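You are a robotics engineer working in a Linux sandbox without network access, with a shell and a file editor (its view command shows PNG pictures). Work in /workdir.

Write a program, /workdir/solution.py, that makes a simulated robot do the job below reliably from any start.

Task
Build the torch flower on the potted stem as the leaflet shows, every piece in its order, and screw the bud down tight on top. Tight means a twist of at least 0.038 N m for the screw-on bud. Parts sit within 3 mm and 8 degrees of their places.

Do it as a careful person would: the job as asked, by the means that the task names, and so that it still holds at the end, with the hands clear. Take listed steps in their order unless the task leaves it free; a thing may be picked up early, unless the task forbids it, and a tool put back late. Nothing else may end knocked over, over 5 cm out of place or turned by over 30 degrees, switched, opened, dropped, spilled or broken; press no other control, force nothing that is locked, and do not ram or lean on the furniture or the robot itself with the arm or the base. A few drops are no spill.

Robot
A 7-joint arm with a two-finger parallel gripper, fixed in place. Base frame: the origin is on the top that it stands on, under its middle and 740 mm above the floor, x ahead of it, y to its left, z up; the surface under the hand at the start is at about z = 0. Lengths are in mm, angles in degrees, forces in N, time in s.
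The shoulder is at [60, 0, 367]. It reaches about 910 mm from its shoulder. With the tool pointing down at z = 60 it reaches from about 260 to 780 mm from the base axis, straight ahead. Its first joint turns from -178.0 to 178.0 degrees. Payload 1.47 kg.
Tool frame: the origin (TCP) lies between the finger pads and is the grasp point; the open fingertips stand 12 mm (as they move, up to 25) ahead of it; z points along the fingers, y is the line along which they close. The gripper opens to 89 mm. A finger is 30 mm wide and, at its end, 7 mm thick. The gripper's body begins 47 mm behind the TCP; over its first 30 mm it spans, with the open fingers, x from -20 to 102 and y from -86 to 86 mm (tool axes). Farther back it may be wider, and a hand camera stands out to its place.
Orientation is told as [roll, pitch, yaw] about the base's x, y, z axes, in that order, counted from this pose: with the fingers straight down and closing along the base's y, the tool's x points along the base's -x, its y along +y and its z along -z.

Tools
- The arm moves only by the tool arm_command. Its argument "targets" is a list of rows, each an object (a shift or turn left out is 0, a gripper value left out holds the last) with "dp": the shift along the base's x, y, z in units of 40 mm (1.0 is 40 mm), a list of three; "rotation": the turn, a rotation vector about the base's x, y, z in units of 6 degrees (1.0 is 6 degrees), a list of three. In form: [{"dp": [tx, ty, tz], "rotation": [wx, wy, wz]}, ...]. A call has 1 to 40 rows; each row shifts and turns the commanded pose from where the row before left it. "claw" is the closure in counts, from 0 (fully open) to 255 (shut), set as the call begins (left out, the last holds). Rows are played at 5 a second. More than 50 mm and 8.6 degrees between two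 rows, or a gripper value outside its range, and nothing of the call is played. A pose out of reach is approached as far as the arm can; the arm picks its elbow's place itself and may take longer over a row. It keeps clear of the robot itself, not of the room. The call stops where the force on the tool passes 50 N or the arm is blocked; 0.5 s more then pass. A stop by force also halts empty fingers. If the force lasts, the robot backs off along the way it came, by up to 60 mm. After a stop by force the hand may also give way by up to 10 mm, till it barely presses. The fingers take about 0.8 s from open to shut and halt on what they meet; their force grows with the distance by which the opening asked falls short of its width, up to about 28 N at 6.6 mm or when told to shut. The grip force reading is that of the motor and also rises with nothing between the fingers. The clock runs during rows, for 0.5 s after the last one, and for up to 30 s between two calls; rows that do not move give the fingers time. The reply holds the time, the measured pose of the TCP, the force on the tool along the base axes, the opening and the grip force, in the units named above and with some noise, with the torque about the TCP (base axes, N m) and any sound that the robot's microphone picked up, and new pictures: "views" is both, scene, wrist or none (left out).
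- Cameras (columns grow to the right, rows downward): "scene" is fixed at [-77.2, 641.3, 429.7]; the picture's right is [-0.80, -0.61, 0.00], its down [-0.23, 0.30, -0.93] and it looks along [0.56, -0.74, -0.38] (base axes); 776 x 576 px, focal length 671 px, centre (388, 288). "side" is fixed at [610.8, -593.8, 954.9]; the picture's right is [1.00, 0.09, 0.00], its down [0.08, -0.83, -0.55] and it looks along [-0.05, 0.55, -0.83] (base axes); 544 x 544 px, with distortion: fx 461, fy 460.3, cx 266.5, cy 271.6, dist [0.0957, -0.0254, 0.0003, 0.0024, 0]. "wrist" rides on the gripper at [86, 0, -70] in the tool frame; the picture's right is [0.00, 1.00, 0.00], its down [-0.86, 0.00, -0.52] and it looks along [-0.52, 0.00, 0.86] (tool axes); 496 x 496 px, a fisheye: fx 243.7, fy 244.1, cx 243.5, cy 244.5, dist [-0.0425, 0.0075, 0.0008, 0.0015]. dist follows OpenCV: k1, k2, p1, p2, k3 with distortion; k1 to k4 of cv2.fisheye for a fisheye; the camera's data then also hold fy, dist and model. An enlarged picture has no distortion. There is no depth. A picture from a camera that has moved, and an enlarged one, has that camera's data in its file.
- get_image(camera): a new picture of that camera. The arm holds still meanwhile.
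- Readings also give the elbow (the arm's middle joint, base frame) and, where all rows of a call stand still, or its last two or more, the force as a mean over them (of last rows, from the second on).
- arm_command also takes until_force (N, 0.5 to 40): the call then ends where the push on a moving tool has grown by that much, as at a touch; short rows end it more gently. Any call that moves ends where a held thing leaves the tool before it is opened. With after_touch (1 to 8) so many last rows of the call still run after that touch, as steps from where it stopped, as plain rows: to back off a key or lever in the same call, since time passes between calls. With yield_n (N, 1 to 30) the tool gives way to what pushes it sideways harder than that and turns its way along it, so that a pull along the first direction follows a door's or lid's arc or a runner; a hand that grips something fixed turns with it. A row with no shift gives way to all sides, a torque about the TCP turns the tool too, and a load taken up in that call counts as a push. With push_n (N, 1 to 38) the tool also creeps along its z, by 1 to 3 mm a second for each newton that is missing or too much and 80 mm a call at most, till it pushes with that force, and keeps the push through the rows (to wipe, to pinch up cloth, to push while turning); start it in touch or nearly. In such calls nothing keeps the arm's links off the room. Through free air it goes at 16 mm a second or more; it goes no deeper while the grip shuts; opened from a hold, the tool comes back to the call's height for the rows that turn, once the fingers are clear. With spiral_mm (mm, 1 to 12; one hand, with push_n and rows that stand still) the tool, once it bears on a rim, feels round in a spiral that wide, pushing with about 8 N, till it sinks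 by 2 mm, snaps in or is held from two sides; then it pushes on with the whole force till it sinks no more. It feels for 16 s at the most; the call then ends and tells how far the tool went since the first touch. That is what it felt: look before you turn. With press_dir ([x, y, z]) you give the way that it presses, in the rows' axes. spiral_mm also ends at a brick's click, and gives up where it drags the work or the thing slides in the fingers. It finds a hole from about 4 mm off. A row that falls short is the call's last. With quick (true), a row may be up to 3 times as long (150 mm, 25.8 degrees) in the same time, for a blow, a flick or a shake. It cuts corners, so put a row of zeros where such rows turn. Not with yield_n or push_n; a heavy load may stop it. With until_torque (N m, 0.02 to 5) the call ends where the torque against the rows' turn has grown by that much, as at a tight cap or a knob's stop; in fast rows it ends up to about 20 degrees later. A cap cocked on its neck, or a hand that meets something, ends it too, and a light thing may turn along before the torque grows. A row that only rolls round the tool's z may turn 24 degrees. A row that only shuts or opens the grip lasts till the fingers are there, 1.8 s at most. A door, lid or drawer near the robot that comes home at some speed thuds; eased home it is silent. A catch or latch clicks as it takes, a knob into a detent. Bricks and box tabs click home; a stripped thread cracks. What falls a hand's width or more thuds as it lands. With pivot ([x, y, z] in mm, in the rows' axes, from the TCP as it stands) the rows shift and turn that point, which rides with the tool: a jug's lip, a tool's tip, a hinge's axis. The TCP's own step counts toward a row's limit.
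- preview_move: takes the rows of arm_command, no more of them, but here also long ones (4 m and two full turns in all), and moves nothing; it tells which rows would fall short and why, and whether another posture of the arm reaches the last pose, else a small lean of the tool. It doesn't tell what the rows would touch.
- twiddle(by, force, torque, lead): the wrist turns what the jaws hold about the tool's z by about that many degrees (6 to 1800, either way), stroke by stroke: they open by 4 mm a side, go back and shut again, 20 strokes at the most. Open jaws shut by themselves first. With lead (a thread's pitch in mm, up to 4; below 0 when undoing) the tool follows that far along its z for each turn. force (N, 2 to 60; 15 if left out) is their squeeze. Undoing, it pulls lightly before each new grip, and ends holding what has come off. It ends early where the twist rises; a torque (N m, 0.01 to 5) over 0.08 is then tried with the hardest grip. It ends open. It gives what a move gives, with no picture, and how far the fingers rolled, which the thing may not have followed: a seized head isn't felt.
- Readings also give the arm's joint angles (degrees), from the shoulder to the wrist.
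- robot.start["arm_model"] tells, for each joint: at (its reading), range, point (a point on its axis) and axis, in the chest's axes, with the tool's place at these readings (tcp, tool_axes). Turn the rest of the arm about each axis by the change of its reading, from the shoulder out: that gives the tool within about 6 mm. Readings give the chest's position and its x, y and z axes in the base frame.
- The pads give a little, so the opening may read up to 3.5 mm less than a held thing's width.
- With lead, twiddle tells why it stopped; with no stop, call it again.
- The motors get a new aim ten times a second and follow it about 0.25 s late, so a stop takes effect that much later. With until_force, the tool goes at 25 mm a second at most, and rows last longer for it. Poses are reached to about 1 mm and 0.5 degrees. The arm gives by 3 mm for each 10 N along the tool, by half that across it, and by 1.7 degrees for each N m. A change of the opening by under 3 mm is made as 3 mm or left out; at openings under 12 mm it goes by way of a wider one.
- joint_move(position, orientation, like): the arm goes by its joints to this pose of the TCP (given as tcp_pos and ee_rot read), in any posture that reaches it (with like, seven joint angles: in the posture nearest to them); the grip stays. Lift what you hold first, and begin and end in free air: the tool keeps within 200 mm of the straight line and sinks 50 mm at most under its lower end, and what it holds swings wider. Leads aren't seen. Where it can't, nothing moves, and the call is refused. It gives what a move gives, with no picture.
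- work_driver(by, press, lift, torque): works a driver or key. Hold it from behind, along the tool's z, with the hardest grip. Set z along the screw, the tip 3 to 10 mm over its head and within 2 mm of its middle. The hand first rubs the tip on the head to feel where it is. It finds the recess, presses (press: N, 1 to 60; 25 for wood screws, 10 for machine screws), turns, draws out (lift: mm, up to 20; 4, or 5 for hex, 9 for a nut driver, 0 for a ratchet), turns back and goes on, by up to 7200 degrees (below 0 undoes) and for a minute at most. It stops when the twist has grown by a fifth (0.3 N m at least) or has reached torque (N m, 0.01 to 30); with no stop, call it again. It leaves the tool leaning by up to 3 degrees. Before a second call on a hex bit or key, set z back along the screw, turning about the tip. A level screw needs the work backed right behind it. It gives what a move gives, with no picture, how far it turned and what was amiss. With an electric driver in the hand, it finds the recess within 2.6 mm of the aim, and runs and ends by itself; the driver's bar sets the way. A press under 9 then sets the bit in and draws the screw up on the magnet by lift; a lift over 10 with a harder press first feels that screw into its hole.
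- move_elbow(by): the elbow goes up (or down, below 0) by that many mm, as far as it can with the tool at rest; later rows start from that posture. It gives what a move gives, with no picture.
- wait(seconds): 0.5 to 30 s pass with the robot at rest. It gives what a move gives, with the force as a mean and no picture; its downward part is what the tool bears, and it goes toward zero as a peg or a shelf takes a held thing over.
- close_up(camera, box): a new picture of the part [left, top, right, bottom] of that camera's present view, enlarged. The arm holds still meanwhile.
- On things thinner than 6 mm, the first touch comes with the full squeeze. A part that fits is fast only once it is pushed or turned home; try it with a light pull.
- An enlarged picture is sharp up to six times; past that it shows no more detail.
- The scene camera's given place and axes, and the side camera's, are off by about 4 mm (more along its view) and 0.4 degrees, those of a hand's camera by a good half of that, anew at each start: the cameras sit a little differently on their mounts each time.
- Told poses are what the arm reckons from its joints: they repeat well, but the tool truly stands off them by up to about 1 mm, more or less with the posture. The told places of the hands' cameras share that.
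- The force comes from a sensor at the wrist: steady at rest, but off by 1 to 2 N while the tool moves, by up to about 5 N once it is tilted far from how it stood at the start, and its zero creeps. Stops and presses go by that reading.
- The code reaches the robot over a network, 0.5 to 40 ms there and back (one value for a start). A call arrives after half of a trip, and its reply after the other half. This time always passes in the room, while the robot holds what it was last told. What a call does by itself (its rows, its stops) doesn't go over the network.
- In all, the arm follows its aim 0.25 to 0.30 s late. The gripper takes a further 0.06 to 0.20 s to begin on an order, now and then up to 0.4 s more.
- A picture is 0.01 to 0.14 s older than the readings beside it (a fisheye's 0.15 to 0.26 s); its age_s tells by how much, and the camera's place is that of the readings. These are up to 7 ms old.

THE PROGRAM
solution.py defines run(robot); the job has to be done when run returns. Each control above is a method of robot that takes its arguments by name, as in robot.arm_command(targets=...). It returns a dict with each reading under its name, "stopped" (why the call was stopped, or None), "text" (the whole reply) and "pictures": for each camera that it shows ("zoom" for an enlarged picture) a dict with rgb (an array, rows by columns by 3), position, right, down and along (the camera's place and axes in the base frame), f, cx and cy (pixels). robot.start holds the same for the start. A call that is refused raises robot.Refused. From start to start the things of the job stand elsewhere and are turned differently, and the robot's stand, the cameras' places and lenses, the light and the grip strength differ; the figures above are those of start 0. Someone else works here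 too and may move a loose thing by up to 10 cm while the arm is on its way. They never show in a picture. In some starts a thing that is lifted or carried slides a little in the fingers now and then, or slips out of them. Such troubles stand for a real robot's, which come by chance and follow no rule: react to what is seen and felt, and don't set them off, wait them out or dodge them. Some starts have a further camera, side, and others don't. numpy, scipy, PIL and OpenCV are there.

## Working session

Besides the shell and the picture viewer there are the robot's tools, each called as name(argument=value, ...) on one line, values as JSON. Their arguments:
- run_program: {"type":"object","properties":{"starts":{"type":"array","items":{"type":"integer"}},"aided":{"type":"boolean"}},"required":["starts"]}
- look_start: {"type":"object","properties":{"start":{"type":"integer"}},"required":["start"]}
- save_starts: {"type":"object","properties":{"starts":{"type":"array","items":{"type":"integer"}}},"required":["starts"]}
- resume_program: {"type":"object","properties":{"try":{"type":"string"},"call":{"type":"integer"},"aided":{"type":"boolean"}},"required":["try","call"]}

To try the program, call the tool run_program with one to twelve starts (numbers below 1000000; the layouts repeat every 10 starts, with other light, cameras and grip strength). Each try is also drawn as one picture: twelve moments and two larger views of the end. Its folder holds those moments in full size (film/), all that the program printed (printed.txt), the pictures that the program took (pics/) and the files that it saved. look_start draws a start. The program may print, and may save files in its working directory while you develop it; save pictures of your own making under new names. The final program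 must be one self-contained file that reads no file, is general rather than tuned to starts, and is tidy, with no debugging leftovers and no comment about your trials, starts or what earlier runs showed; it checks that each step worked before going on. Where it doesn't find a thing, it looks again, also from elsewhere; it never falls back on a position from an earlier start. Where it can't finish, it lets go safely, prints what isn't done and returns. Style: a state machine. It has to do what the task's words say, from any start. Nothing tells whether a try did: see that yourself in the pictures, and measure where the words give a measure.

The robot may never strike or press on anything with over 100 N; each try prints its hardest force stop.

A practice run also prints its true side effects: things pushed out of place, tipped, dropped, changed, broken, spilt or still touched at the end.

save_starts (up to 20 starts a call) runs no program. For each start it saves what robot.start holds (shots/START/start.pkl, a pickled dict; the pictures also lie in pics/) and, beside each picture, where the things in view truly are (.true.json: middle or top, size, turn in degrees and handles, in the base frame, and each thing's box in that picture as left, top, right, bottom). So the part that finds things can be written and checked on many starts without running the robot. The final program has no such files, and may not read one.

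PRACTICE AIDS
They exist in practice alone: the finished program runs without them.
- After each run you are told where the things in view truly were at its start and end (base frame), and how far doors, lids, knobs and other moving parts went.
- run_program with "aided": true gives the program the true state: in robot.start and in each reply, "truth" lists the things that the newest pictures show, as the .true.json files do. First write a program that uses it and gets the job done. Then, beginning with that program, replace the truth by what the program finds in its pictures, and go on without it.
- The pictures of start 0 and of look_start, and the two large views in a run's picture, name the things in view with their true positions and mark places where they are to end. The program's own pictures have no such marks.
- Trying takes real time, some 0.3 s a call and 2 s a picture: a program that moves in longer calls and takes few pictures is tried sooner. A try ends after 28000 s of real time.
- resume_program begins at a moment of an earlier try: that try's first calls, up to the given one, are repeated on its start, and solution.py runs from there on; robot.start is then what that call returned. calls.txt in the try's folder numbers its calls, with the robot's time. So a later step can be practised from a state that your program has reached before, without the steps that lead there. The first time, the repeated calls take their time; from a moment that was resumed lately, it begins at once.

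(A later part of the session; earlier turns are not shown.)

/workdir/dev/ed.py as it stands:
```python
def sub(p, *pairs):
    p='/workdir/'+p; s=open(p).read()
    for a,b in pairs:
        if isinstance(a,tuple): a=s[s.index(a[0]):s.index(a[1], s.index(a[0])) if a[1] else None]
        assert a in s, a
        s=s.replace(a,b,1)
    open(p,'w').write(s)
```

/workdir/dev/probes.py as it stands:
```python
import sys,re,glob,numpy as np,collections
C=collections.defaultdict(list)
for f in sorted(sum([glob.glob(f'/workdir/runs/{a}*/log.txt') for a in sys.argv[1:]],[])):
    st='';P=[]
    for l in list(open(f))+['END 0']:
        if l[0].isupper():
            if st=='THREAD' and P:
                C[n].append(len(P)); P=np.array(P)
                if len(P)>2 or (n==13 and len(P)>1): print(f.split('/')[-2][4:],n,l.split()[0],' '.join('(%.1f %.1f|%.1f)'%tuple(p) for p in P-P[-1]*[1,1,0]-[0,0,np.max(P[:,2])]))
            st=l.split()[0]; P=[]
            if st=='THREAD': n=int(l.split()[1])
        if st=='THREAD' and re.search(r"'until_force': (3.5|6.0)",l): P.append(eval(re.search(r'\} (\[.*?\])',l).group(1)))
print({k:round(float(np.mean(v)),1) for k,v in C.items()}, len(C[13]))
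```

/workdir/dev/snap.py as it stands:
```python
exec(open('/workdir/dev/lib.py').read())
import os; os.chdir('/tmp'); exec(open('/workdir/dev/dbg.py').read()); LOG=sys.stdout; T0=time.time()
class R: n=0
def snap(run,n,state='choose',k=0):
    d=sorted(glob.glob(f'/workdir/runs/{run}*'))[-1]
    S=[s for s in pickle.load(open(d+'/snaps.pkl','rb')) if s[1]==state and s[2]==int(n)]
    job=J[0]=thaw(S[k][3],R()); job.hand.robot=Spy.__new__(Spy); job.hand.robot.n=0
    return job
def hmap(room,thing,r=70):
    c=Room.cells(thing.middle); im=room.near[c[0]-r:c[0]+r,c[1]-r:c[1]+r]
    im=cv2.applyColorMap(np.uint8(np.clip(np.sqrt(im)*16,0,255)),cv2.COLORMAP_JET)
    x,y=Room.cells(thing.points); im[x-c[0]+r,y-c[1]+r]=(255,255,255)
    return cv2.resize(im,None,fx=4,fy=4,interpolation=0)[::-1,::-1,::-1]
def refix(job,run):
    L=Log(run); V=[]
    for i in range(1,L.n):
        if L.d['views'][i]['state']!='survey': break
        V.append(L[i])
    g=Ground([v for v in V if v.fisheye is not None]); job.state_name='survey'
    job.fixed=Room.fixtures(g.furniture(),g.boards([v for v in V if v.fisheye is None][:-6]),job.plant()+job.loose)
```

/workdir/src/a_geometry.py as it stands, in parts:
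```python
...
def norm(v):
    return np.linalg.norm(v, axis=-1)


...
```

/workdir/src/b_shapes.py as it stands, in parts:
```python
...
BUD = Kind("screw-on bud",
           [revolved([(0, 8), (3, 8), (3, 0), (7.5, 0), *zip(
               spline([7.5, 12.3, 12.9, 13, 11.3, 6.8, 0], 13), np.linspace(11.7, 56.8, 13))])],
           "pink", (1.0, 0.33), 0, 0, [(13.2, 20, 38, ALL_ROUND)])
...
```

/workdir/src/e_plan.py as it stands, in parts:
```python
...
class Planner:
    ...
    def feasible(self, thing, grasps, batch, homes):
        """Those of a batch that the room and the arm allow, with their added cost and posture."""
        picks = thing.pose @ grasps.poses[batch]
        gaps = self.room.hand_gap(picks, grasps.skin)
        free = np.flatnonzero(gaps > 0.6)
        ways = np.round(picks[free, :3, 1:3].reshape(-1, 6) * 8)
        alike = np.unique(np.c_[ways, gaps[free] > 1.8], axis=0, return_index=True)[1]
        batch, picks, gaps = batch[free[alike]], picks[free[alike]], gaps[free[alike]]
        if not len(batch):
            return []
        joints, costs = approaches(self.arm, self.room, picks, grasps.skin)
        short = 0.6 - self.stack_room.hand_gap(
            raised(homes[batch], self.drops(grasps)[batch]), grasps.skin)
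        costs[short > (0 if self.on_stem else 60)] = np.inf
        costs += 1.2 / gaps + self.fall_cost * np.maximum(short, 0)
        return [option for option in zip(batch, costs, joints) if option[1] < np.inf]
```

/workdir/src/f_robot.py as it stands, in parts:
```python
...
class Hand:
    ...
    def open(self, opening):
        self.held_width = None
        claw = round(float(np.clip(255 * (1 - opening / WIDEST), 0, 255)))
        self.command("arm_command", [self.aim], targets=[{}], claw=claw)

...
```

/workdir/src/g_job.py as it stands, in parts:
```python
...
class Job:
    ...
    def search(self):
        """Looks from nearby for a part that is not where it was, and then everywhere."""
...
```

```bash
cd /workdir && cat src/d_vision.py
```

```text
# ---------------------------------------------------------------------------------------------
# Seeing.  Parts are found by colour, then their meshes are drawn onto the pictures' edges.
# ---------------------------------------------------------------------------------------------

WOOD = np.array([0.18, -0.35])
CLOTH, WALL = 85.0, 1000.0  # the heights given to what is neither wood nor a part


def above(value, level, softness):
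    return np.clip((value - level) / softness + 0.5, 0, 1)


def colour_map(a, b, colour):
    """How well the log chroma a (red to green) and b (blue to green) suit a colour family."""
    off_wood = b + 1.95 * a
    if colour == "green":
        return above(-a, -0.02, 0.15) * above(-off_wood, 0.5, 0.3) * above(-b, 0.1, 0.2)
    if colour == "yellow":
        return above(a, 0.02, 0.1) * above(-off_wood, 0.42, 0.3)
    if colour == "pink":
        return above(off_wood, 0.65, 0.3) * above(b, -0.25, 0.2)
    if colour == "beige":
        return (above(off_wood, 0.05, 0.06) * above(-off_wood, -0.5, 0.2) * above(a, 0.085, 0.04)
                * above(a + b, -0.115, 0.08) * above(-a, -0.33, 0.08))
    if colour == "clay":
        return above(a, 0.45, 0.2) * above(-b, 0.25, 0.2) * above(off_wood, 0.3, 0.2)
    if colour == "pot":
        soil = above(-abs(a + 0.02), -0.11, 0.06) * above(-abs(b + 0.06), -0.15, 0.08)
        return np.maximum(colour_map(a, b, "clay"), soil)
    if colour == "stem":
        return np.maximum(colour_map(a, b, "green"), above(b, -0.2, 0.15) * above(-a, -0.2, 0.1))
    if colour == "blue":
        return above(b - a, 0.15, 0.1) * above(b, 0, 0.1)
    return above(a, 0.07, 0.04) * above(-b, 0.21, 0.06) * above(-abs(off_wood), -0.35, 0.1)


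def sample(image, pixels):
    pixels = pixels.astype(np.float32)
    return cv2.remap(image, pixels[..., 0], pixels[..., 1], cv2.INTER_LINEAR)


def disc(radius):
    return cv2.getStructuringElement(cv2.MORPH_ELLIPSE, (2 * int(radius) + 1,) * 2)


class Lens:
    """What is learnt about the hand camera: its true seat and its colour cast."""

    def __init__(self):
        self.seat, self.cast, self.calibrated = np.eye(4), np.zeros(2), False

    def learn_cast(self, views):
        wood = np.concatenate([view.chroma(smooth(view))[view.colour("wood") * view.unhidden() > 0.5]
                               for view in views])
        if len(wood):
            self.cast = self.cast + np.median(wood, 0) - WOOD


def blurred(rgb):
    return cv2.GaussianBlur(rgb.astype(np.float32), (0, 0), 0.8)


@functools.lru_cache(12)
def smooth(view):
    return blurred(view.rgb)


class View:
    """A picture of the hand camera, with the tool's pose and opening when it was taken."""

    def __init__(self, picture, tool, opening, lens):
        self.rgb, self.tool, self.opening, self.lens = picture["rgb"], tool, opening, lens
        self.size = np.array(self.rgb.shape[1::-1])
        self.focal = np.array([picture["f"], picture.get("fy", picture["f"])])
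        self.centre = np.array([picture["cx"], picture["cy"]]) - 0.5
        fisheye = picture.get("model") == "fisheye"
        self.fisheye = np.r_[picture["dist"][::-1], 1] if fisheye else None
        self.maps = {}

    @property
    def pose(self):
        return self.tool @ CAMERA @ self.lens.seat

    @property
    def eye(self):
        return self.pose[:3, 3]

    def project(self, points):
        where = self.pose
        p = (points - where[:3, 3]) @ where[:3, :3]
        if self.fisheye is None:
            return p[..., :2] / np.maximum(p[..., 2:], 1) * self.focal + self.centre
        off_axis = norm(p[..., :2]) + 1e-9
        angle = np.arctan2(off_axis, p[..., 2])
        scale = angle * np.polyval(self.fisheye, angle ** 2) / off_axis
        return p[..., :2] * scale[..., None] * self.focal + self.centre

    def rays(self, pixels):
        p = (pixels - self.centre) / self.focal
        depth = np.ones(p.shape[:-1])
        if self.fisheye is not None:
            angle = off_axis = norm(p) + 1e-9
            for _ in range(6):
                angle = off_axis / np.polyval(self.fisheye, angle ** 2)
            depth = off_axis / np.tan(angle)
        return unit(np.concatenate([p, depth[..., None]], -1)) @ self.pose[:3, :3].T

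    def on_level(self, pixels, z):
        rays = self.rays(pixels)
        return self.eye + rays * (z - self.eye[2]) / np.minimum(rays[..., 2:], -0.05)

    def pixel_size(self, point):
        across = unit(np.cross(point - self.eye, self.pose[:3, 0]))
        return 1 / (norm(self.project(point + across) - self.project(point)) + 1e-9)

    def chroma(self, rgb):
        log = np.log(rgb + 4)
        return log[..., ::2] - log[..., 1:2] - self.lens.cast.astype(np.float32)

    def colour(self, colour):
        if self.maps.get(colour, (None,))[0] is not self.lens.cast:
            lit = above(smooth(self).max(-1), 30 if colour == "beige" else 7, 6)
            share = colour_map(*np.moveaxis(self.chroma(smooth(self)), -1, 0), colour) * lit
            self.maps[colour] = self.lens.cast, np.uint8(255 * share)
        return self.maps[colour][1] / np.float32(255)

    def behind_hand(self, points):
        return behind_hand(carry(inverse(self.tool), points), self.opening,
                           (CAMERA @ self.lens.seat)[:3, 3])

    def unhidden(self):
        """The pixels that show the room and not the hand."""
        if "room" not in self.maps:
            rays = self.rays(lattice(*(np.arange(2, n, 4) for n in self.size)))
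            shown = ~self.behind_hand(self.eye + 300 * rays) & (rays @ self.pose[:3, 2] > 0.5)
            shown = cv2.erode(shown.reshape(self.size[0] // 4, -1).T.astype(np.uint8), disc(1))
            self.maps["room"] = cv2.resize(shown, tuple(self.size))
        return self.maps["room"]

    def shows(self, point):
        return sample(self.unhidden(), self.project(point)[None, None])[0, 0] > 0.5

    def silhouette(self, mesh, where):
        """The mesh's pixels, the places of its vertices and which of its quads face one way."""
        pixels = self.project(carry(where, mesh.vertices))
        corners = pixels[mesh.quads]
        one, other = corners[:, 2] - corners[:, 0], corners[:, 3] - corners[:, 1]
        facing = one[:, 0] * other[:, 1] > one[:, 1] * other[:, 0]
        mask = np.zeros(self.size[::-1], np.uint8)
        near = (corners.max(1) > 0).all(1) & (corners.min(1) < self.size).all(1)
        for quad in np.round(np.clip(corners[facing & near], -2000, 2000) * 16).astype(np.int32):
            cv2.fillConvexPoly(mask, quad, 1, cv2.LINE_8, 4)
        return mask, pixels, facing

    def covered_by(self, things):
        bits = np.packbits(np.zeros(self.size[::-1], np.uint8))
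        for thing in things:
            key = (thing.kind.name, thing.pose.tobytes())
            if key not in self.maps:
                self.maps[key] = np.packbits(self.silhouette(thing.kind.mesh, thing.pose)[0])
            bits |= self.maps[key]
        return cv2.dilate(np.unpackbits(bits, count=self.size.prod()).reshape(self.size[::-1]), disc(3))


def behind_hand(points, opening, eye=CAMERA[:3, 3]):
    """Which points, given in the tool's frame, the hand hides from its camera."""
    way = points - eye + 1e-9
    hidden = np.zeros(points.shape[:-1], bool)
    for low, high in np.concatenate([finger_boxes(opening), BODY_BOXES[:2]]):
        a, b = (low - 0.7 - eye) / way, (high + 0.7 - eye) / way
        enter, leave = np.minimum(a, b).max(-1), np.maximum(a, b).min(-1)
        hidden |= (enter < leave) & (enter > 0) & (enter < 1)
    return hidden


def outline(view, mesh, where, blocked):
    """Visible points of a mesh's outline, with their pixels and outward normals."""
    mask, pixels, facing = view.silhouette(mesh, where)
    turning = np.flatnonzero(facing[mesh.neighbours[:, 0]] != facing[mesh.neighbours[:, 1]])
    runs = np.diff(pixels[mesh.edges[turning]], axis=1)[:, 0]
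    lengths = np.minimum(norm(runs), 2000) + 1e-9
    ends = np.cumsum(lengths)
    marks = np.arange(1, lengths.sum(), np.clip(math.sqrt(mask.sum()) / 25, 2, 6))
    i = np.searchsorted(ends, marks)
    back = ((ends[i] - marks) / lengths[i])[:, None]
    first, second = mesh.vertices[mesh.edges[turning[i]].T]
    points = carry(where, first * back + second * (1 - back))
    at, normals = view.project(points), unit(runs[i][:, ::-1] * [1, -1])
    inward = pixels[mesh.quads[mesh.neighbours[turning[i]]]].mean((1, 2)) - at
    normals *= -np.sign(np.sum(normals * inward, -1, keepdims=True))
    outer, inner = (tuple(np.clip(np.round(at + step * normals), 0, view.size - 1).astype(int).T[::-1])
                    for step in (2.2, -2.0))
    seen = ((at > 4) & (at < view.size - 5)).all(1) & (mask[inner] > mask[outer]) & (blocked[outer] == 0)
    seen &= ~view.behind_hand(points)
    return points[seen], at[seen], normals[seen]


def edge_planes(view, kind, where, reach, blocked):
    """Looks for the picture's edge within reach (mm) of each point of the outline.

    Returns rows of: the point, the direction in which its edge was sought, how far away it
    lies (mm), how plain it is (0 to 1) and the size of a pixel there.
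    """
    points, at, normals = outline(view, kind.mesh, where, blocked)
    if len(points) < 5:
        return np.zeros((0, 9))
    pull = np.stack([np.sum((view.project(points + 0.1 * e) - at) * normals, -1) * 10
                     for e in np.eye(3)], -1)
    pixel = 1 / (norm(pull) + 1e-9)
    span = max(2, math.ceil(reach / np.median(pixel))) + 3
    steps = np.arange(-span, span + 1.0)
    lines = at[:, None] + normals[:, None] * steps[:, None]
    side = normals[:, None, ::-1] * [1.2, -1.2]
    profile = sum(sample(smooth(view), lines + k * side) for k in (-1, 0, 1)) / 3
    slope = norm(profile[:, 2:] - profile[:, :-2])
    before, here, after = slope[:, :-2], slope[:, 1:-1], slope[:, 2:]
    colour = sample(view.colour(kind.colour), lines)
    inside, outside = colour[:, :-4], colour[:, 4:]
    plain = (here >= before) & (here > after)
    plain = plain * here / (here + 8) * (0.04 + 0.3 * inside + 0.66 * np.maximum(inside - outside, 0))
    best = np.arange(len(at)), (plain * np.exp(-(steps[2:-2] / (span - 2)) ** 2)).argmax(1)
    bulge = np.minimum(before[best] - 2 * here[best] + after[best], -1e-6)
    offset = steps[2:-2][best[1]] + np.clip((before[best] - after[best]) / (2 * bulge), -0.5, 0.5)
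    return np.c_[points, unit(pull), offset * pixel, plain[best], pixel]


def robust_step(columns, rows, reach, known, spread):
    """The change of the unknowns that best closes the gaps, heeding what is known of them."""
    gaps, noise = rows[:, 6], np.hypot(0.25, 0.7 * rows[:, 8])
    step = np.zeros(len(known))
    for _ in range(4):
        miss = (gaps - columns @ step) / np.maximum(0.35 * reach, noise)
        weight = rows[:, 7] / (3 * noise ** 2 * (1 + miss ** 2))
        step = np.linalg.solve(columns.T @ (columns * weight[:, None]) + np.diag(spread ** -2.0),
                               columns.T @ (weight * gaps) - known / spread ** 2)
    return step


class Fit(Thing):
    """A part's pose, drawn onto the edges of pictures from a guess.

    spread: how far the guess may be off, as turns (degrees) and shifts (mm) along the frame's axes.
    match:  the share of the visible outline that lies on an edge of the part's colour.
    Each of several pictures may be off by a little shift of its own, as the arm's readings are.
    """

    def __init__(self, kind, guess, views, reach, spread, others=(), frame=np.eye(4)):
        super().__init__(kind, guess)
        start, axes, self.match = self.middle, frame[:3, :3], 0.0
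        slack = [0.2 + norm(start - view.eye) / 1000 if views[1:] else 0.01 for view in views]
        spread = np.r_[np.radians(spread[:3]), spread[3:], np.repeat(slack, 3)]
        blocked, shifts = [view.covered_by(others) for view in views], np.zeros((len(views), 3))
        for reach in np.geomspace(reach, 0.6, 4 + int(reach)):
            found = [edge_planes(view, kind, shifted(self.pose, shift), reach, mask)
                     for view, shift, mask in zip(views, shifts, blocked)]
            if sum(map(len, found)) < 12:
                self.match = 0.0
                return
            rows, middle = np.concatenate(found), self.middle
            columns = np.c_[np.cross(rows[:, :3] - middle, rows[:, 3:6]) @ axes, rows[:, 3:6] @ axes,
                            block_diag(*(edges[:, 3:6] for edges in found))]
            known = np.r_[rotation_vector(self.pose[:3, :3] @ guess[:3, :3].T) @ axes,
                          (middle - start) @ axes, shifts.ravel()]
            step = robust_step(columns, rows, reach, known, spread)
            self.pose = (pose(middle + axes @ step[3:6], rotation(axes @ step[:3]))
                         @ shifted(self.pose, -middle))
            shifts += step[6:].reshape(-1, 3)
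            close = np.abs(rows[:, 6] - columns @ step) < 0.4 + 0.7 * rows[:, 8]
            self.match = np.mean(close * np.minimum(rows[:, 7] / 0.15, 1))


def calibrate(lens, pot, sightings):
    """Finds the camera's true seat, and the pot, from pictures of the stem and the pot."""
    total = np.zeros(8)
    spread = np.r_[[math.radians(0.3)] * 3, [2.5] * 3, 10, 10]
    for reach in (7, 5, 4, 3, 2, 1, 0.6, 0.5):
        rows, columns = [], []
        for kind, view in sightings:
            found = edge_planes(view, kind, pot, reach, view.covered_by(()))
            ways, axes = found[:, 3:6], view.pose[:3, :3]
            rows.append(found)
            columns.append(np.c_[-np.cross(found[:, :3] - view.eye, ways) @ axes,
                                 -ways @ axes, ways[:, :2]])
        rows, columns = np.concatenate(rows), np.concatenate(columns)
        step = robust_step(columns, rows, reach, total, spread)
        total += step
        lens.seat, pot = pose(total[3:6], rotation(total[:3])), shifted(pot, (*step[6:], 0))
    return pot


def blobs(view, colour, others=()):
    """Patches of a colour on the wood: (middle, radius, area, log chroma of their pixels)."""
    room = view.unhidden() * (1 - view.covered_by(others))
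    colour_share = view.colour(colour) * room
    if colour == "beige":
        colour_share = cv2.blur(colour_share, (7, 7))
    mask = (colour_share > 0.5).astype(np.uint8)
    count, labels, stats, _ = cv2.connectedComponentsWithStats(cv2.dilate(mask, disc(2)))
    found = []
    for label in range(1, count):
        x, y, width, height, area = stats[label]
        if area < 30:
            continue
        window = np.s_[max(y - 8, 0):y + height + 8, max(x - 8, 0):x + width + 8]
        own = (labels[window] == label).astype(np.uint8)
        ring = (cv2.dilate(own, disc(6)) - cv2.dilate(own, disc(2))) * room[window]
        if np.sum(ring * view.colour("wood")[window]) <= 0.4 * ring.sum():
            continue
        rows, columns = np.nonzero(own & mask[window])
        points = view.on_level(np.c_[columns + window[1].start, rows + window[0].start], 22)
        middle = (points.min(0) + points.max(0)) / 2
        area = len(points) * view.pixel_size(middle) ** 2
        radius = norm(points - middle).max()
        faint = area < 300 or np.sum(ring * colour_share[window]) > 0.17 * ring.sum()
        if 40 < area < 30000 and not (colour == "beige" and faint):
            found.append((middle, radius, area, view.chroma(blurred(view.rgb[window]))[rows, columns]))
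    return found


def worth_enlarging(view, known, around):
    """Balls (middle, radius) that hold the patches which may be parts or the pot."""
    sizes = {"green": (0, 200), "yellow": (0, 70), "pink": (0, 250), "beige": (11, 45), "pot": (35, 90)}
    patches = [middle for colour, (least, most) in sizes.items()
               for middle, radius, _, _ in blobs(view, colour, known if colour != "pot" else ())
               if least < radius < most and norm((middle - view.eye)[:2]) < 520
               and (around is None or norm((middle - around)[:2]) < 220)]
    patches, tiles = np.reshape(patches, (-1, 3)), []
    while len(patches) and len(tiles) < 9:
        together = norm(patches[:, None] - patches) < 100
        group = together[(together.sum(1) - norm(patches - view.eye) / 1000).argmax()]
        middle = (patches[group].min(0) + patches[group].max(0)) / 2
        tiles.append((middle, norm(patches[group] - middle).max() + 70))
        patches = patches[~group]
    return tiles


def orientations(kind):
    """Turns that cover every way in which a part may lie."""
    count = np.arange(300)
    lean, towards = np.degrees(np.arccos(1 - count / 149.6)), count * 137.508
    keep = lean < (95 if kind.two_way else 181)
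    tips = turn(np.c_[np.cos(np.radians(towards)), np.sin(np.radians(towards)), 0 * lean], lean)
    yaws = np.arange(0, 360 / kind.folds - 1, 12 if kind.folds < 3 else 15) if kind.folds else [0]
    return (tips[keep, None] @ turn(UP, yaws)).reshape(-1, 4, 4) @ pose(-kind.middle)


def guesses(kind, views, middle, radius, others):
    """The poses around a place whose silhouettes best cover the part's colour in all views."""
    side, cell = 32, kind.cell
    across = np.arange(-radius, radius, max(cell, 2.0))
    places = lattice(middle[0] + across, middle[1] + across, np.arange(5, 48, max(cell, 2.0)))
    half = int((1.42 * radius + 30) / cell) + side // 2 + 2
    frames, votes = [], 0
    for view in views:
        away = unit(middle - view.eye)
        frame = pose(view.eye, squared_up([view.pose[:3, 0] - away * (away @ view.pose[:3, 0]),
                                           np.cross(away, view.pose[:3, 0]), away]))
        depth = norm(middle - view.eye)
        steps = (np.arange(4 * half) + 0.5 - 2 * half) * cell / 2
        pixels = view.project(carry(frame, lattice(steps, steps, [depth]))).reshape(4 * half, -1, 2)
        valid = view.unhidden() * (1 - view.covered_by(others))
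        evidence = cv2.resize(sample((2 * view.colour(kind.colour) - 1) * valid, pixels),
                              (2 * half, 2 * half), interpolation=cv2.INTER_AREA)
        local = carry(inverse(frame), places)
        spots = np.round(local[:, :2] / local[:, 2:] * depth / cell).astype(int) + half
        spots = np.clip(spots, side // 2, 2 * half - side // 2 - 1)
        votes = votes + cv2.dilate(evidence, disc(2))[spots[:, 0], spots[:, 1]]
        frames.append((frame, depth, evidence, spots))
    likely = np.flatnonzero(votes > max(0.75 * np.max(votes), 0.9))
    if not len(likely):
        return []
    turns = orientations(kind)
    likely = likely[::1 + len(likely) * len(turns) // 12_000_000]
    points = np.float32(kind.points[::1 + len(kind.points) // 900])
    scores = 0
    for frame, depth, evidence, spots in frames:
        local = carry(np.float32(inverse(frame) @ pose(middle) @ turns), points)
        cells = np.clip(local[..., :2] / local[..., 2:] * float(depth / cell) + side / 2, 0, side - 1)
        shapes = np.zeros((len(turns), side, side), np.float32)
        shapes[(np.arange(len(turns))[:, None], *cells.astype(np.int8).transpose(2, 0, 1))] = 1
        shapes = shapes.reshape(-1, side)
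        grown = cv2.dilate(shapes, np.ones((3, 3)))
        shapes = (shapes + cv2.erode(grown, np.ones((3, 3)))) / 2
        corners, which = np.unique(spots[likely] - side // 2, axis=0, return_inverse=True)
        windows = np.lib.stride_tricks.sliding_window_view(evidence, (side, side))
        windows = windows[corners[:, 0], corners[:, 1]].reshape(len(corners), -1)
        score = shapes.reshape(len(turns), -1) @ (windows + 0.25 * np.abs(windows)).T
        score -= 0.6 * (grown - shapes).reshape(len(turns), -1) @ np.maximum(windows, 0).T
        scores = scores + score[:, which.ravel()]
    lowest = np.float32((turns[:, 2, :3] @ points.T).min(1) + turns[:, 2, 3])[:, None] + np.float32(places[likely, 2])
    scores[(lowest < -5 - cell) | (lowest > BOARD_TOP + 10 + cell)] = -np.inf
    poses = pose(places[likely[scores.argmax(1)]]) @ turns
    scores, chosen = scores.max(1), []
    order = np.argsort(-scores)[:np.isfinite(scores).sum()]
    standing = order[tilt(turns[order]) < 1]
    for candidates, most in ((standing, 2), (order[scores[order] > max(0, 0.7 * scores.max())][:300], 7)):
        for i in candidates:
            if len(chosen) < most and all(misfit(kind, poses[i], other)[1] > 22 for other in chosen):
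                chosen.append(poses[i])
    return chosen


def spins(kind):
    """The turns about the bore that leave a part looking the same."""
    count = kind.folds or 36
    return turn(UP, np.arange(count) * 360 / count)


def flips(kind):
    over = pose(kind.middle) @ turn(EY, 180) @ pose(-kind.middle)
    return np.array([np.eye(4), over][:1 + kind.two_way])


def misfit(kind, p, q):
    """How far (mm, degrees) two poses of a part are from looking the same."""
    moves = inverse(p) @ q @ (spins(kind)[:, None] @ flips(kind)).reshape(-1, 4, 4)
    angles = angle_between(moves, np.eye(4)) if kind.folds else tilt(moves)
    return norm(carry(moves[0], kind.middle[None])[0] - kind.middle), angles.min()


def stands_out(thing, views, others):
    """Tells whether the colour of a part ends at its outline, as it would not on a cloth."""
    beyond = total = 0
    for view in views:
        mask = view.silhouette(thing.kind.mesh, thing.pose)[0]
        ring = cv2.dilate(mask, disc(3 + 3 / view.pixel_size(thing.middle))) - cv2.dilate(mask, disc(1))
        ring = ring * view.unhidden() * (1 - view.covered_by(others))
        beyond, total = beyond + np.sum(ring * view.colour(thing.kind.colour)), total + ring.sum()
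    return beyond < 0.35 * total


def closest(views, point):
    """The views that show a point, the sharpest first."""
    return sorted((view for view in views if view.shows(point)), key=lambda view: view.pixel_size(point))


def find_part(kind, views, others, around=None, enough=0.6):
    """The best fit of a part among the coloured patches that other things don't explain."""
    patches = [(norm(patch[0] - view.eye), view, *patch) for view in views
               for patch in blobs(view, kind.colour, others)]
    tried, best = [], None
    for _, view, middle, radius, area, chroma in sorted(patches, key=lambda patch: patch[0]):
        own_area = area * np.mean(norm(chroma - kind.tint) < 0.25 + 0.15 * norm(kind.tint))
        if own_area < 0.1 * kind.extent ** 2 or not 0.4 * kind.extent < radius < 220:
            continue
        if around is not None and norm(middle[:2] - around[:2]) > 160 + radius:
            continue
        if any(norm(middle - place) < 0.5 * size + 12 for place, size in tried):
            continue
        spaced = []
        for candidate in [view] + closest(views, middle):
            if all(norm(candidate.eye - taken.eye) > 25 for taken in spaced):
                spaced.append(candidate)
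        if len(spaced) < 2:
            continue
        tried.append((middle, radius))
        roam = max(radius - 0.6 * kind.extent, 0) + 22
        for guess in guesses(kind, spaced[:3], middle, roam, others):
            stands = tilt(guess) < 1
            fit = Fit(kind, guess, spaced[:4], 1.5 + 0.8 * kind.cell,
                      (0.5, 0.5, 15, 10, 10, 10) if stands else (15, 15, 15, 10, 10, 10), others)
            resting = -5 < fit.points[:, 2].min() < BOARD_TOP + 14
            merit = fit.match + 0.05 * (tilt(fit.pose) < 3)
            if resting and merit > enough and stands_out(fit, spaced[:4], others):
                best, enough = fit, merit
            if enough > 0.95:
                return best
    return best


class Ground:
    """Pictures laid out on level planes, for the things that are found from above."""

    CELL, START, COUNT = 4.0, -1000.0, 520

    def __init__(self, views):
        self.views = views
        self.steps = self.START + self.CELL * np.arange(self.COUNT)

    def layers(self, z, picture_of):
        """For each view, one of its maps laid on the level z, and how well it sees each cell."""
        points = lattice(self.steps, self.steps, [z]).reshape(self.COUNT, self.COUNT, 3)
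        for view in self.views:
            pixels = view.project(points)
            seen = sample(view.unhidden(), pixels) * (view.eye[2] / norm(points - view.eye)) ** 3
            yield sample(picture_of(view), pixels), seen.astype(np.float32)

    def mean(self, z, picture_of):
        total = weight = 0
        for layer, seen in self.layers(z, picture_of):
            total, weight = total + layer * seen, weight + seen
        return total / (weight + 0.02)

    def place(self, scores):
        return self.steps[list(np.unravel_index(scores.argmax(), scores.shape))]

    def pots(self):
        """The likeliest places of the pot: a disc of its colours with wood around it."""
        radii = np.hypot(*np.mgrid[-18:19, -18:19]) * self.CELL
        inside, outside = (radii < POT_RADIUS) & (radii > 20), (radii > 56) & (radii < 72)
        kernel = inside / inside.sum() - 2 * outside / outside.sum()
        scores = cv2.filter2D(self.mean(SOIL, lambda view: view.colour("pot")), -1, kernel)
        for _ in range(4):
            best = np.unravel_index(scores.argmax(), scores.shape)
            yield pose((*self.place(scores), 0))
            cv2.circle(scores, best[::-1], 12, -1, -1)

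    def boards(self, close_views):
        """The boards, as (pose, half sizes): rectangles of wood that is lighter than around it."""
        def shade(view):
            wood = cv2.erode(view.colour("wood"), disc(1))
            return np.dstack([np.log(smooth(view)[..., 1] + 4), wood])

        slopes, weight = 0, 0.05
        for layer, seen in self.layers(BOARD_TOP, shade):
            seen = cv2.erode(seen * layer[..., 1], disc(1))
            slope = np.dstack(np.gradient(layer[..., 0]))
            slope *= (0.15 / np.maximum(norm(slope), 0.15) * seen)[..., None]
            slopes, weight = slopes + slope, weight + seen
        slopes = (slopes / weight[..., None]).astype(np.float32)
        found = []
        for _ in BOARD_SIZES:
            options = [self.rectangle(slopes, yaw) for yaw in np.arange(0, 90, 3.0)]
            yaw = max(options, key=lambda option: option[0])[3]
            options = [self.rectangle(slopes, yaw + more) for more in np.arange(-2, 2.1, 0.5)]
            score, where, halves, _ = max(options, key=lambda option: option[0])
            if score > 0.02:
                views = closest(close_views + self.views, where[:3, 3])[:8]
                fit = Fit(board_top(halves), where, views, 5, (0.01, 0.01, 1.5, 4, 4, 0.01))
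                found.append((fit.pose, halves))
                local = carry(inverse(where), lattice(self.steps, self.steps, [0]))[:, :2]
                slopes[(np.abs(local) < halves + 10).all(1).reshape(slopes.shape[:2])] = 0
        return found

    def rectangle(self, slopes, yaw):
        frame, size = turn(UP, yaw), (self.COUNT, self.COUNT)
        cells = (carry(frame, lattice(self.steps, self.steps, [0]))[:, 1::-1] - self.START) / self.CELL
        turned = sample(slopes, cells.reshape(size + (2,))) @ frame[:2, :2].astype(np.float32)
        options = []
        for sides in (*BOARD_SIZES, *(sides[::-1] for sides in BOARD_SIZES)):
            nx, ny = (round(side / self.CELL) for side in sides)
            along_y, along_x = cv2.blur(turned[..., 0], (ny, 1)), cv2.blur(turned[..., 1], (1, nx))
            edges = [np.roll(along_y, nx // 2, 0), -np.roll(along_y, nx // 2 - nx, 0),
                     np.roll(along_x, ny // 2, 1), -np.roll(along_x, ny // 2 - ny, 1)]
            scores = (sum(np.sqrt(np.maximum(edge, 0)) for edge in edges) / 4) ** 2
            middle = self.place(scores) + np.array([nx % 2, ny % 2]) * self.CELL / 2
            options.append((scores.max(), frame @ pose((*middle, 0)), np.array(sides) / 2, yaw))
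        return max(options, key=lambda option: option[0])

    def furniture(self):
        """Heights of what is neither wood nor a part: cloths are low, the rest counts as wall."""
        def seen_as(*colours):
            best = 0
            for layer, seen in self.layers(0, lambda view: sum(map(view.colour, colours))):
                best = np.maximum(best, cv2.blur(layer, (3, 3)) * (seen > 0.08))
            return (best > 0.6).astype(np.uint8)

        taken = cv2.morphologyEx(1 - seen_as("wood"), cv2.MORPH_OPEN, disc(9))
        cloth = cv2.morphologyEx(seen_as("yellow", "blue"), cv2.MORPH_OPEN, disc(5))
        return np.where(cv2.dilate(cloth, disc(4)), CLOTH * cv2.dilate(taken, disc(4)), WALL * taken)
```

```bash
cd /workdir && cat > /tmp/e.py <<'E'
exec(open('dev/ed.py').read())
sub('src/e_plan.py',
("""        costs[short > (0 if self.on_stem else 60)] = np.inf
""","""        costs[short > (-2.5 if thing.kind is BUD else 0 if self.on_stem else 60)] = np.inf
"""))
E
python /tmp/e.py; cat dev/t34.py dev/t41.py; python dev/probes.py 033 034 035 | cut -c1-260 | tail -45
```

```text
exec(open('/workdir/dev/snap.py').read())
for a in sys.argv[1:]:
    r,ns=a.split(':')
    for n in ns.split(','):
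        job=snap(r,n); job.plan=None
        t0=time.time(); s=job.choose(); print(r,s,f'{time.time()-t0:.0f}s', job.plan and round(180-tilt(job.plan.pick)))
# random resting poses: usage seed count run:n,n ...
exec(open('/workdir/dev/snap.py').read())
from scipy.spatial import ConvexHull
LOG=open('/dev/null','w'); rng=np.random.default_rng(int(sys.argv[1])); 
def stable(kind):
    P=kind.points; com=P.mean(0)*[0,1,1] if kind is BOW else np.array([0,0,P[:,2].mean()*0.8 if kind.folds else P[:,2].mean()]); H=ConvexHull(P); out=[]
    for s,eq in zip(H.simplices,H.equations):
        n=eq[:3]; q=com-(com@n+eq[3])*n; a,b,c=P[s]; w=np.linalg.lstsq(np.c_[b-a,c-a],q-a,rcond=None)[0]
        if w.min()>-0.05 and w.sum()<1.05: out.append((round(np.degrees(np.arccos(np.clip(-n[2],-1,1)))/25),n))
    G={}
    for k,n in out: G.setdefault(k,[]).append(n)
    return G
for a in sys.argv[3:]:
    r,ns=a.split(':'); fixed=None
    for n in ns.split(','):
        job=snap(r,n)
        if fixed is None: refix(job,r); fixed=job.fixed
        job.fixed=fixed; kind=job.kind; old=[t for t in job.loose if t.kind is kind]; job.loose=[t for t in job.loose if t.kind is not kind]; room=job.room(); G=stable(kind); res={}
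        low=Room(fixed,[Thing(POT,job.pot)]+job.loose,True)
        for k in range(int(sys.argv[2])):
            key=sorted(G)[k%len(G) if not os.environ.get("UP") else -1]; nrm=G[key][rng.integers(len(G[key]))]
            while True:
                Rm=turn(UP,rng.uniform(0,360))@pose(axes=Rotation.align_vectors([-UP],[nrm])[0].as_matrix())
                p=job.pot[:3,3]+rng.uniform()**2*(old[0].middle-job.pot[:3,3])+rng.normal(0,70,3); p[2]=0
                T=pose(p)@Rm@pose(-kind.middle); pts=carry(T,kind.points); h=low.beneath[Room.cells(pts)]
                if h.max()==h.min() and h.max() in(0,18): break
            T=raised(T,h.max()-pts[:,2].min()); t=Thing(kind,T); job.loose.append(t); job.plan=None; job.plans_made=0; job.tried=[]; job.choose(); job.loose=[u for u in job.loose if u is not t]
            d=norm((t.middle-job.pot[:3,3])[:2])
            res.setdefault(round(tilt(T),-1),[]).append(f"NONE@{d:.0f}" if not job.plan else f"{job.plan.cost:.0f}" if job.plan.to_stem else f"a@{d:.0f}>{tilt(job.plan.home@inverse(job.plan.pick)@T):.0f}")
        print(r[-2:],n,kind.name[:12],' | '.join(f"t{k:.0f}: "+' '.join(v) for k,v in sorted(res.items())),flush=True)
start86 4 RELEASE (0.1 -0.8|-0.4) (-0.2 -0.6|-0.1) (-0.4 -0.6|-0.1) (-0.3 -0.7|-0.3) (-0.3 -0.7|0.0) (-0.4 -0.6|-0.3) (-0.3 -0.6|-0.2) (-0.4 -0.7|-0.2) (-0.2 -0.6|-0.2) (-0.2 -0.2|-0.3) (0.0 -0.3|-0.2) (0.0 0.0|-0.2)
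start86 10 RELEASE (0.0 0.2|0.0) (0.4 -0.1|0.0) (0.2 -0.2|-0.1) (0.0 0.0|-4.2)
start87 0 RELEASE (-0.1 0.2|-0.1) (0.0 0.0|-0.2) (0.1 -0.1|0.0) (0.1 0.0|0.0) (0.1 0.0|0.0) (-0.1 0.0|-0.1) (-0.2 -0.3|-0.1) (-0.1 -0.1|-0.1) (0.0 0.0|0.0) (0.3 0.0|-0.1) (0.0 0.0|-0.1) (0.0 0.0|0.0)
start87 3 RELEASE (0.5 -1.1|-0.8) (1.7 -0.6|-0.9) (-1.0 -1.8|0.0) (0.0 0.0|-16.4)
start87 5 RELEASE (2.1 0.1|-0.8) (3.8 -0.5|0.0) (0.0 0.0|-17.2)
start87 9 RELEASE (0.5 -0.5|0.0) (-0.2 -0.8|0.0) (0.9 -0.5|-0.3) (0.3 -0.8|-0.3) (0.0 0.0|-4.8)
start87 13 RELEASE (1.0 0.4|-0.7) (1.1 -0.2|-0.5) (1.3 -0.5|0.0) (1.4 -0.7|-0.1) (1.2 -1.2|0.0) (0.0 0.0|-5.0)
start89 3 RELEASE (0.3 0.5|0.0) (0.0 0.6|-0.2) (0.0 0.0|-0.5)
start89 8 RELEASE (0.1 -0.3|-0.4) (0.1 -0.1|0.0) (0.3 -0.2|-0.3) (0.1 -0.2|-0.2) (0.4 -0.2|-0.5) (0.2 -0.2|-0.3) (0.2 -0.3|-0.2) (0.4 -0.2|-0.3) (0.5 0.0|-0.3) (0.2 -0.1|-0.3) (0.0 0.0|-7.1)
start89 9 RELEASE (0.0 -0.5|0.0) (0.1 -0.3|-0.2) (0.4 -0.6|-0.2) (0.0 -0.4|-0.6) (0.0 -0.4|-0.1) (0.3 -0.6|0.0) (0.0 0.0|-6.2)
start81 2 RELEASE (0.9 -0.5|-0.2) (0.7 -0.4|0.0) (0.0 0.0|-4.6)
start81 4 RELEASE (0.4 0.4|0.0) (0.8 0.6|-0.1) (0.1 0.2|-0.3) (0.0 0.0|-5.0)
start82 7 RELEASE (-0.5 0.8|0.0) (-0.7 0.6|-0.1) (0.0 0.0|-5.8)
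start82 8 RELEASE (0.2 0.1|-0.1) (0.1 0.1|0.0) (0.0 0.0|-5.8)
start82 9 RELEASE (0.2 2.1|-0.8) (0.8 3.8|0.0) (0.0 0.0|-16.5)
start82 10 RELEASE (0.6 -0.6|0.0) (-0.3 0.3|-10.0) (0.0 0.1|-10.1) (-0.1 0.3|-10.0) (0.0 0.0|-14.4)
start83 4 RELEASE (0.7 -0.3|-0.3) (0.6 -0.3|-0.1) (0.5 -0.4|-0.1) (0.5 -0.4|-0.1) (0.4 -0.7|-0.1) (0.3 -0.6|0.0) (0.6 0.3|-0.1) (-0.1 -0.8|-0.1) (0.0 0.0|-7.2)
start84 1 RELEASE (0.7 -0.9|-0.3) (1.2 -0.5|-0.2) (1.2 -1.0|-0.1) (1.1 -1.1|0.0) (1.0 0.0|-0.1) (0.0 0.0|-5.8)
start84 4 RELEASE (0.2 0.0|0.0) (0.1 -0.6|-0.2) (0.4 0.0|-0.1) (0.4 0.2|-0.2) (0.1 0.2|-0.1) (0.1 -0.2|-0.1) (0.2 -0.6|-0.2) (0.0 0.0|-5.3)
start84 5 RELEASE (0.8 -0.9|-0.1) (0.3 -1.1|0.0) (0.3 -1.0|0.0) (0.0 0.0|-5.0)
start84 9 RELEASE (-0.2 0.3|-0.1) (0.0 0.2|0.0) (-0.2 0.3|-0.1) (-0.1 0.2|0.0) (-0.2 0.2|0.0) (0.0 0.0|-5.7)
start84 10 RELEASE (0.9 -0.8|0.0) (1.9 -1.7|-0.2) (0.2 0.5|-11.0) (-0.1 0.4|-11.0) (0.0 0.0|-16.0)
start84 11 RELEASE (0.2 -0.1|0.0) (0.2 0.3|0.0) (0.0 0.0|-3.6)
start84 12 RELEASE (-0.3 0.0|0.0) (-0.5 0.1|-0.2) (-0.4 0.4|-0.1) (-0.9 -0.8|-0.6) (0.5 0.2|-0.3) (0.1 0.2|-0.1) (-0.1 0.1|0.0) (0.1 -0.4|-0.3) (0.2 -0.4|-0.4) (0.0 -0.5|-0.5) (-0.2 -0.4|-0.4) (0.0 0.0|-0.1)
start84 13 RELEASE (0.2 -0.1|-1.2) (2.2 0.3|0.0) (-1.3 0.8|-0.2) (0.9 1.1|-0.2) (-1.7 -1.4|-0.5) (1.5 -1.3|-0.2) (-3.4 0.9|-0.5) (4.0 -0.6|-0.2) (0.0 0.0|-5.1)
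start85 10 RELEASE (0.7 0.5|-0.3) (-0.1 1.2|0.0) (-0.4 0.7|-0.1) (0.0 0.0|-4.9)
start85 13 SET_DOWN (-0.7 4.5|-0.2) (-0.1 3.2|-0.3) (-2.5 4.0|-0.7) (2.0 3.2|-0.1) (-0.9 2.1|-0.1) (-3.7 6.4|-0.4) (1.5 6.0|-0.2) (-4.7 4.1|-0.2) (-2.8 2.5|-0.2) (1.7 1.9|0.0) (-1.3 6.8|-0.1) (0.0 0.0|-0.1)
start88 3 RELEASE (-0.4 -0.1|-0.3) (-0.1 0.0|-0.4) (-0.1 0.1|-0.1) (0.0 -0.6|-0.1) (-0.1 0.0|-0.1) (-0.1 -0.2|0.0) (-0.1 0.1|-0.2) (0.0 0.0|0.0) (-0.2 -0.1|0.0) (-0.2 0.1|-0.2) (-0.1 -0.2|-0.1) (0.0 0.0|-0.3)
start88 10 RELEASE (1.0 -0.1|0.0) (0.8 -0.2|-0.1) (0.0 0.0|-5.6)
start91 0 RELEASE (-1.7 -1.5|-0.8) (-2.3 -1.0|0.0) (0.9 -1.7|-0.8) (-0.3 0.0|-11.1) (0.0 -0.1|-11.0) (-0.1 -0.1|-11.0) (-0.2 -0.1|-11.1) (-0.3 -0.2|-11.0) (0.2 -0.2|-10.9) (-0.1 -0.1|-11.1) (0.1 -0.2|-11.0) (0.0 0.0|-11.0)
start91 12 RELEASE (0.8 0.0|0.0) (0.5 -0.3|-0.1) (0.0 0.0|-4.3)
{0: 3.1, 1: 1.5, 2: 1.4, 3: 2.5, 4: 3.6, 5: 1.6, 6: 1.2, 7: 1.3, 8: 2.3, 9: 2.7, 10: 2.5, 11: 1.5, 12: 2.5, 13: 3.0} 12
```

```bash
cd /workdir && cat > dev/t51.py <<'E'
import sys,re,glob,pickle,numpy as np
names=['moss disc','ribbon bow','leaf pair','stem sleeve','leaf pair','stem sleeve','calyx','large whorl','medium whorl','small whorl','wide petal cup','medium petal cup','narrow petal cup','screw-on bud']
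R={}
for d in sorted(sum([glob.glob(f'/workdir/runs/{a}*') for a in sys.argv[1:]],[])):
    try: L=pickle.load(open(d+'/log.pkl','rb'))
    except Exception: continue
    st='';z=None
    for l in open(d+'/log.txt'):
        if l[0].isupper():
            st=l.split()[0]; z=None
            if st=='THREAD': n=int(l.split()[1])
        if st!='THREAD': continue
        m=re.search(r'\} (\[.*?\])',l)
        if m and "'until_force': 3.5" in l: z=eval(m.group(1))[2]
        elif m: z2=eval(m.group(1))[2]
        m=re.match(r'  fit#(\d+)',l)
        if m and z is not None:
            f=L['fits'][int(m.group(1))]; T=L['views'][f['views'][0]]['truth'] or []
            pot=[u for u in T if 'pot' in u['name']]; c=[u for u in T if u['name']==names[n]]
            if pot and c:
                u=min(c,key=lambda u:-u['centre'][2]); h=u['size'][2]
                ax=f['pose'][:3,2]; ax=ax*np.sign(ax[2])
                base=np.array(u['centre'])-ax*h/2*0
                R.setdefault('bud' if n==13 else 'cup' if n>9 else 'flat',[]).append((np.linalg.norm(base[:2]-pot[0]['centre'][:2]),base[2]-h/2-(z2-z)-237,u['tilt']))
            z=None
for k,v in R.items(): print(k,' '.join('%.1f|%.1f|%d'%p for p in sorted(v)))
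E
python dev/t51.py 02 03
```

```text
cup 0.0|-1.7|1 1.0|-1.6|1 1.0|-1.5|1 1.0|-0.8|1 1.0|-0.6|2 1.0|-0.5|9 1.0|-0.1|3 1.4|-2.0|3 1.4|-1.3|8 1.4|-0.7|2 2.0|0.2|1 2.0|1.0|7 2.2|-1.4|1 2.2|0.1|6 2.8|-0.4|1 2.8|0.2|7 3.0|0.0|5 3.2|0.3|4 3.6|-1.2|0 3.6|-0.8|3 4.1|-0.7|4 5.0|-0.9|3
flat 1.0|-1.4|1 1.0|-1.2|3 1.0|-0.9|1 1.0|-0.8|2 1.0|-0.7|1 1.0|-0.5|2 1.4|-1.2|0 1.4|-0.8|1 1.4|-0.7|0 1.4|-0.3|1 2.0|-1.7|0 2.0|-1.4|0 2.0|-0.9|0 2.0|-0.6|0 2.0|-0.6|179 2.0|-0.6|0 2.0|-0.2|0 2.0|0.1|0 2.2|-0.7|1 2.2|-0.6|2 2.2|-0.5|0 2.2|-0.3|0 2.2|-0.2|1 2.2|-0.1|0 2.2|-0.1|178 2.2|0.1|179 2.2|0.1|3 2.2|0.2|1 2.8|-0.9|0 2.8|-0.3|1 3.0|-0.2|1 3.0|-0.1|0 3.0|0.1|0 3.2|-0.5|1 3.2|-0.1|0 3.2|0.1|2 3.2|0.4|0 4.2|-0.6|0 4.5|0.2|0 5.0|-0.1|0 5.0|0.1|0 6.0|-0.5|0
bud 0.0|-1.7|2 1.0|-2.6|0 1.0|-2.3|0 1.0|-1.3|0 1.0|-0.1|1 1.0|0.1|0 1.4|-1.3|1 1.4|-0.7|0 1.4|-0.6|0 1.4|-0.6|0 1.4|-0.4|1 1.4|-0.4|0 1.4|0.0|0 2.0|-0.8|0 2.2|-1.6|0 2.2|-0.8|0 2.2|-0.4|0 2.2|-0.4|0 2.2|-0.4|0 2.2|-0.3|0 2.2|-0.2|1 2.2|-0.1|0 2.2|-0.1|1 2.2|-0.1|1 2.2|0.0|0 2.2|0.2|1 2.8|-0.5|1 2.8|-0.4|0 2.8|-0.1|0 2.8|0.2|0 3.0|-0.8|0 3.0|-0.3|0 3.0|0.1|0 3.2|-0.6|0 3.2|-0.4|0 3.2|-0.3|0 3.2|-0.2|0 3.2|-0.2|0 3.2|0.3|0 3.6|-0.5|0 3.6|-0.4|0 3.6|-0.1|0 3.6|0.2|0 4.0|-0.7|0 4.0|0.1|0 4.1|-0.6|0 4.1|-0.5|0 4.1|-0.5|0 4.1|-0.3|1 4.1|-0.2|1 4.1|-0.2|0 4.1|0.0|0 4.2|-0.4|0 4.2|-0.4|0 4.2|-0.2|0 4.5|-0.2|0 5.0|-0.2|0 5.0|-0.1|0 5.0|0.0|1 5.1|0.0|0 5.4|-0.3|0 5.4|0.2|0 5.8|-0.3|0 6.0|-0.2|0 6.3|-0.1|1 6.3|0.1|0 6.4|-0.2|0 7.1|-0.4|0 7.1|-0.2|0 7.1|-0.1|0 7.2|0.0|0 7.8|0.2|0 8.1|-0.3|1 8.1|-0.2|1
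```

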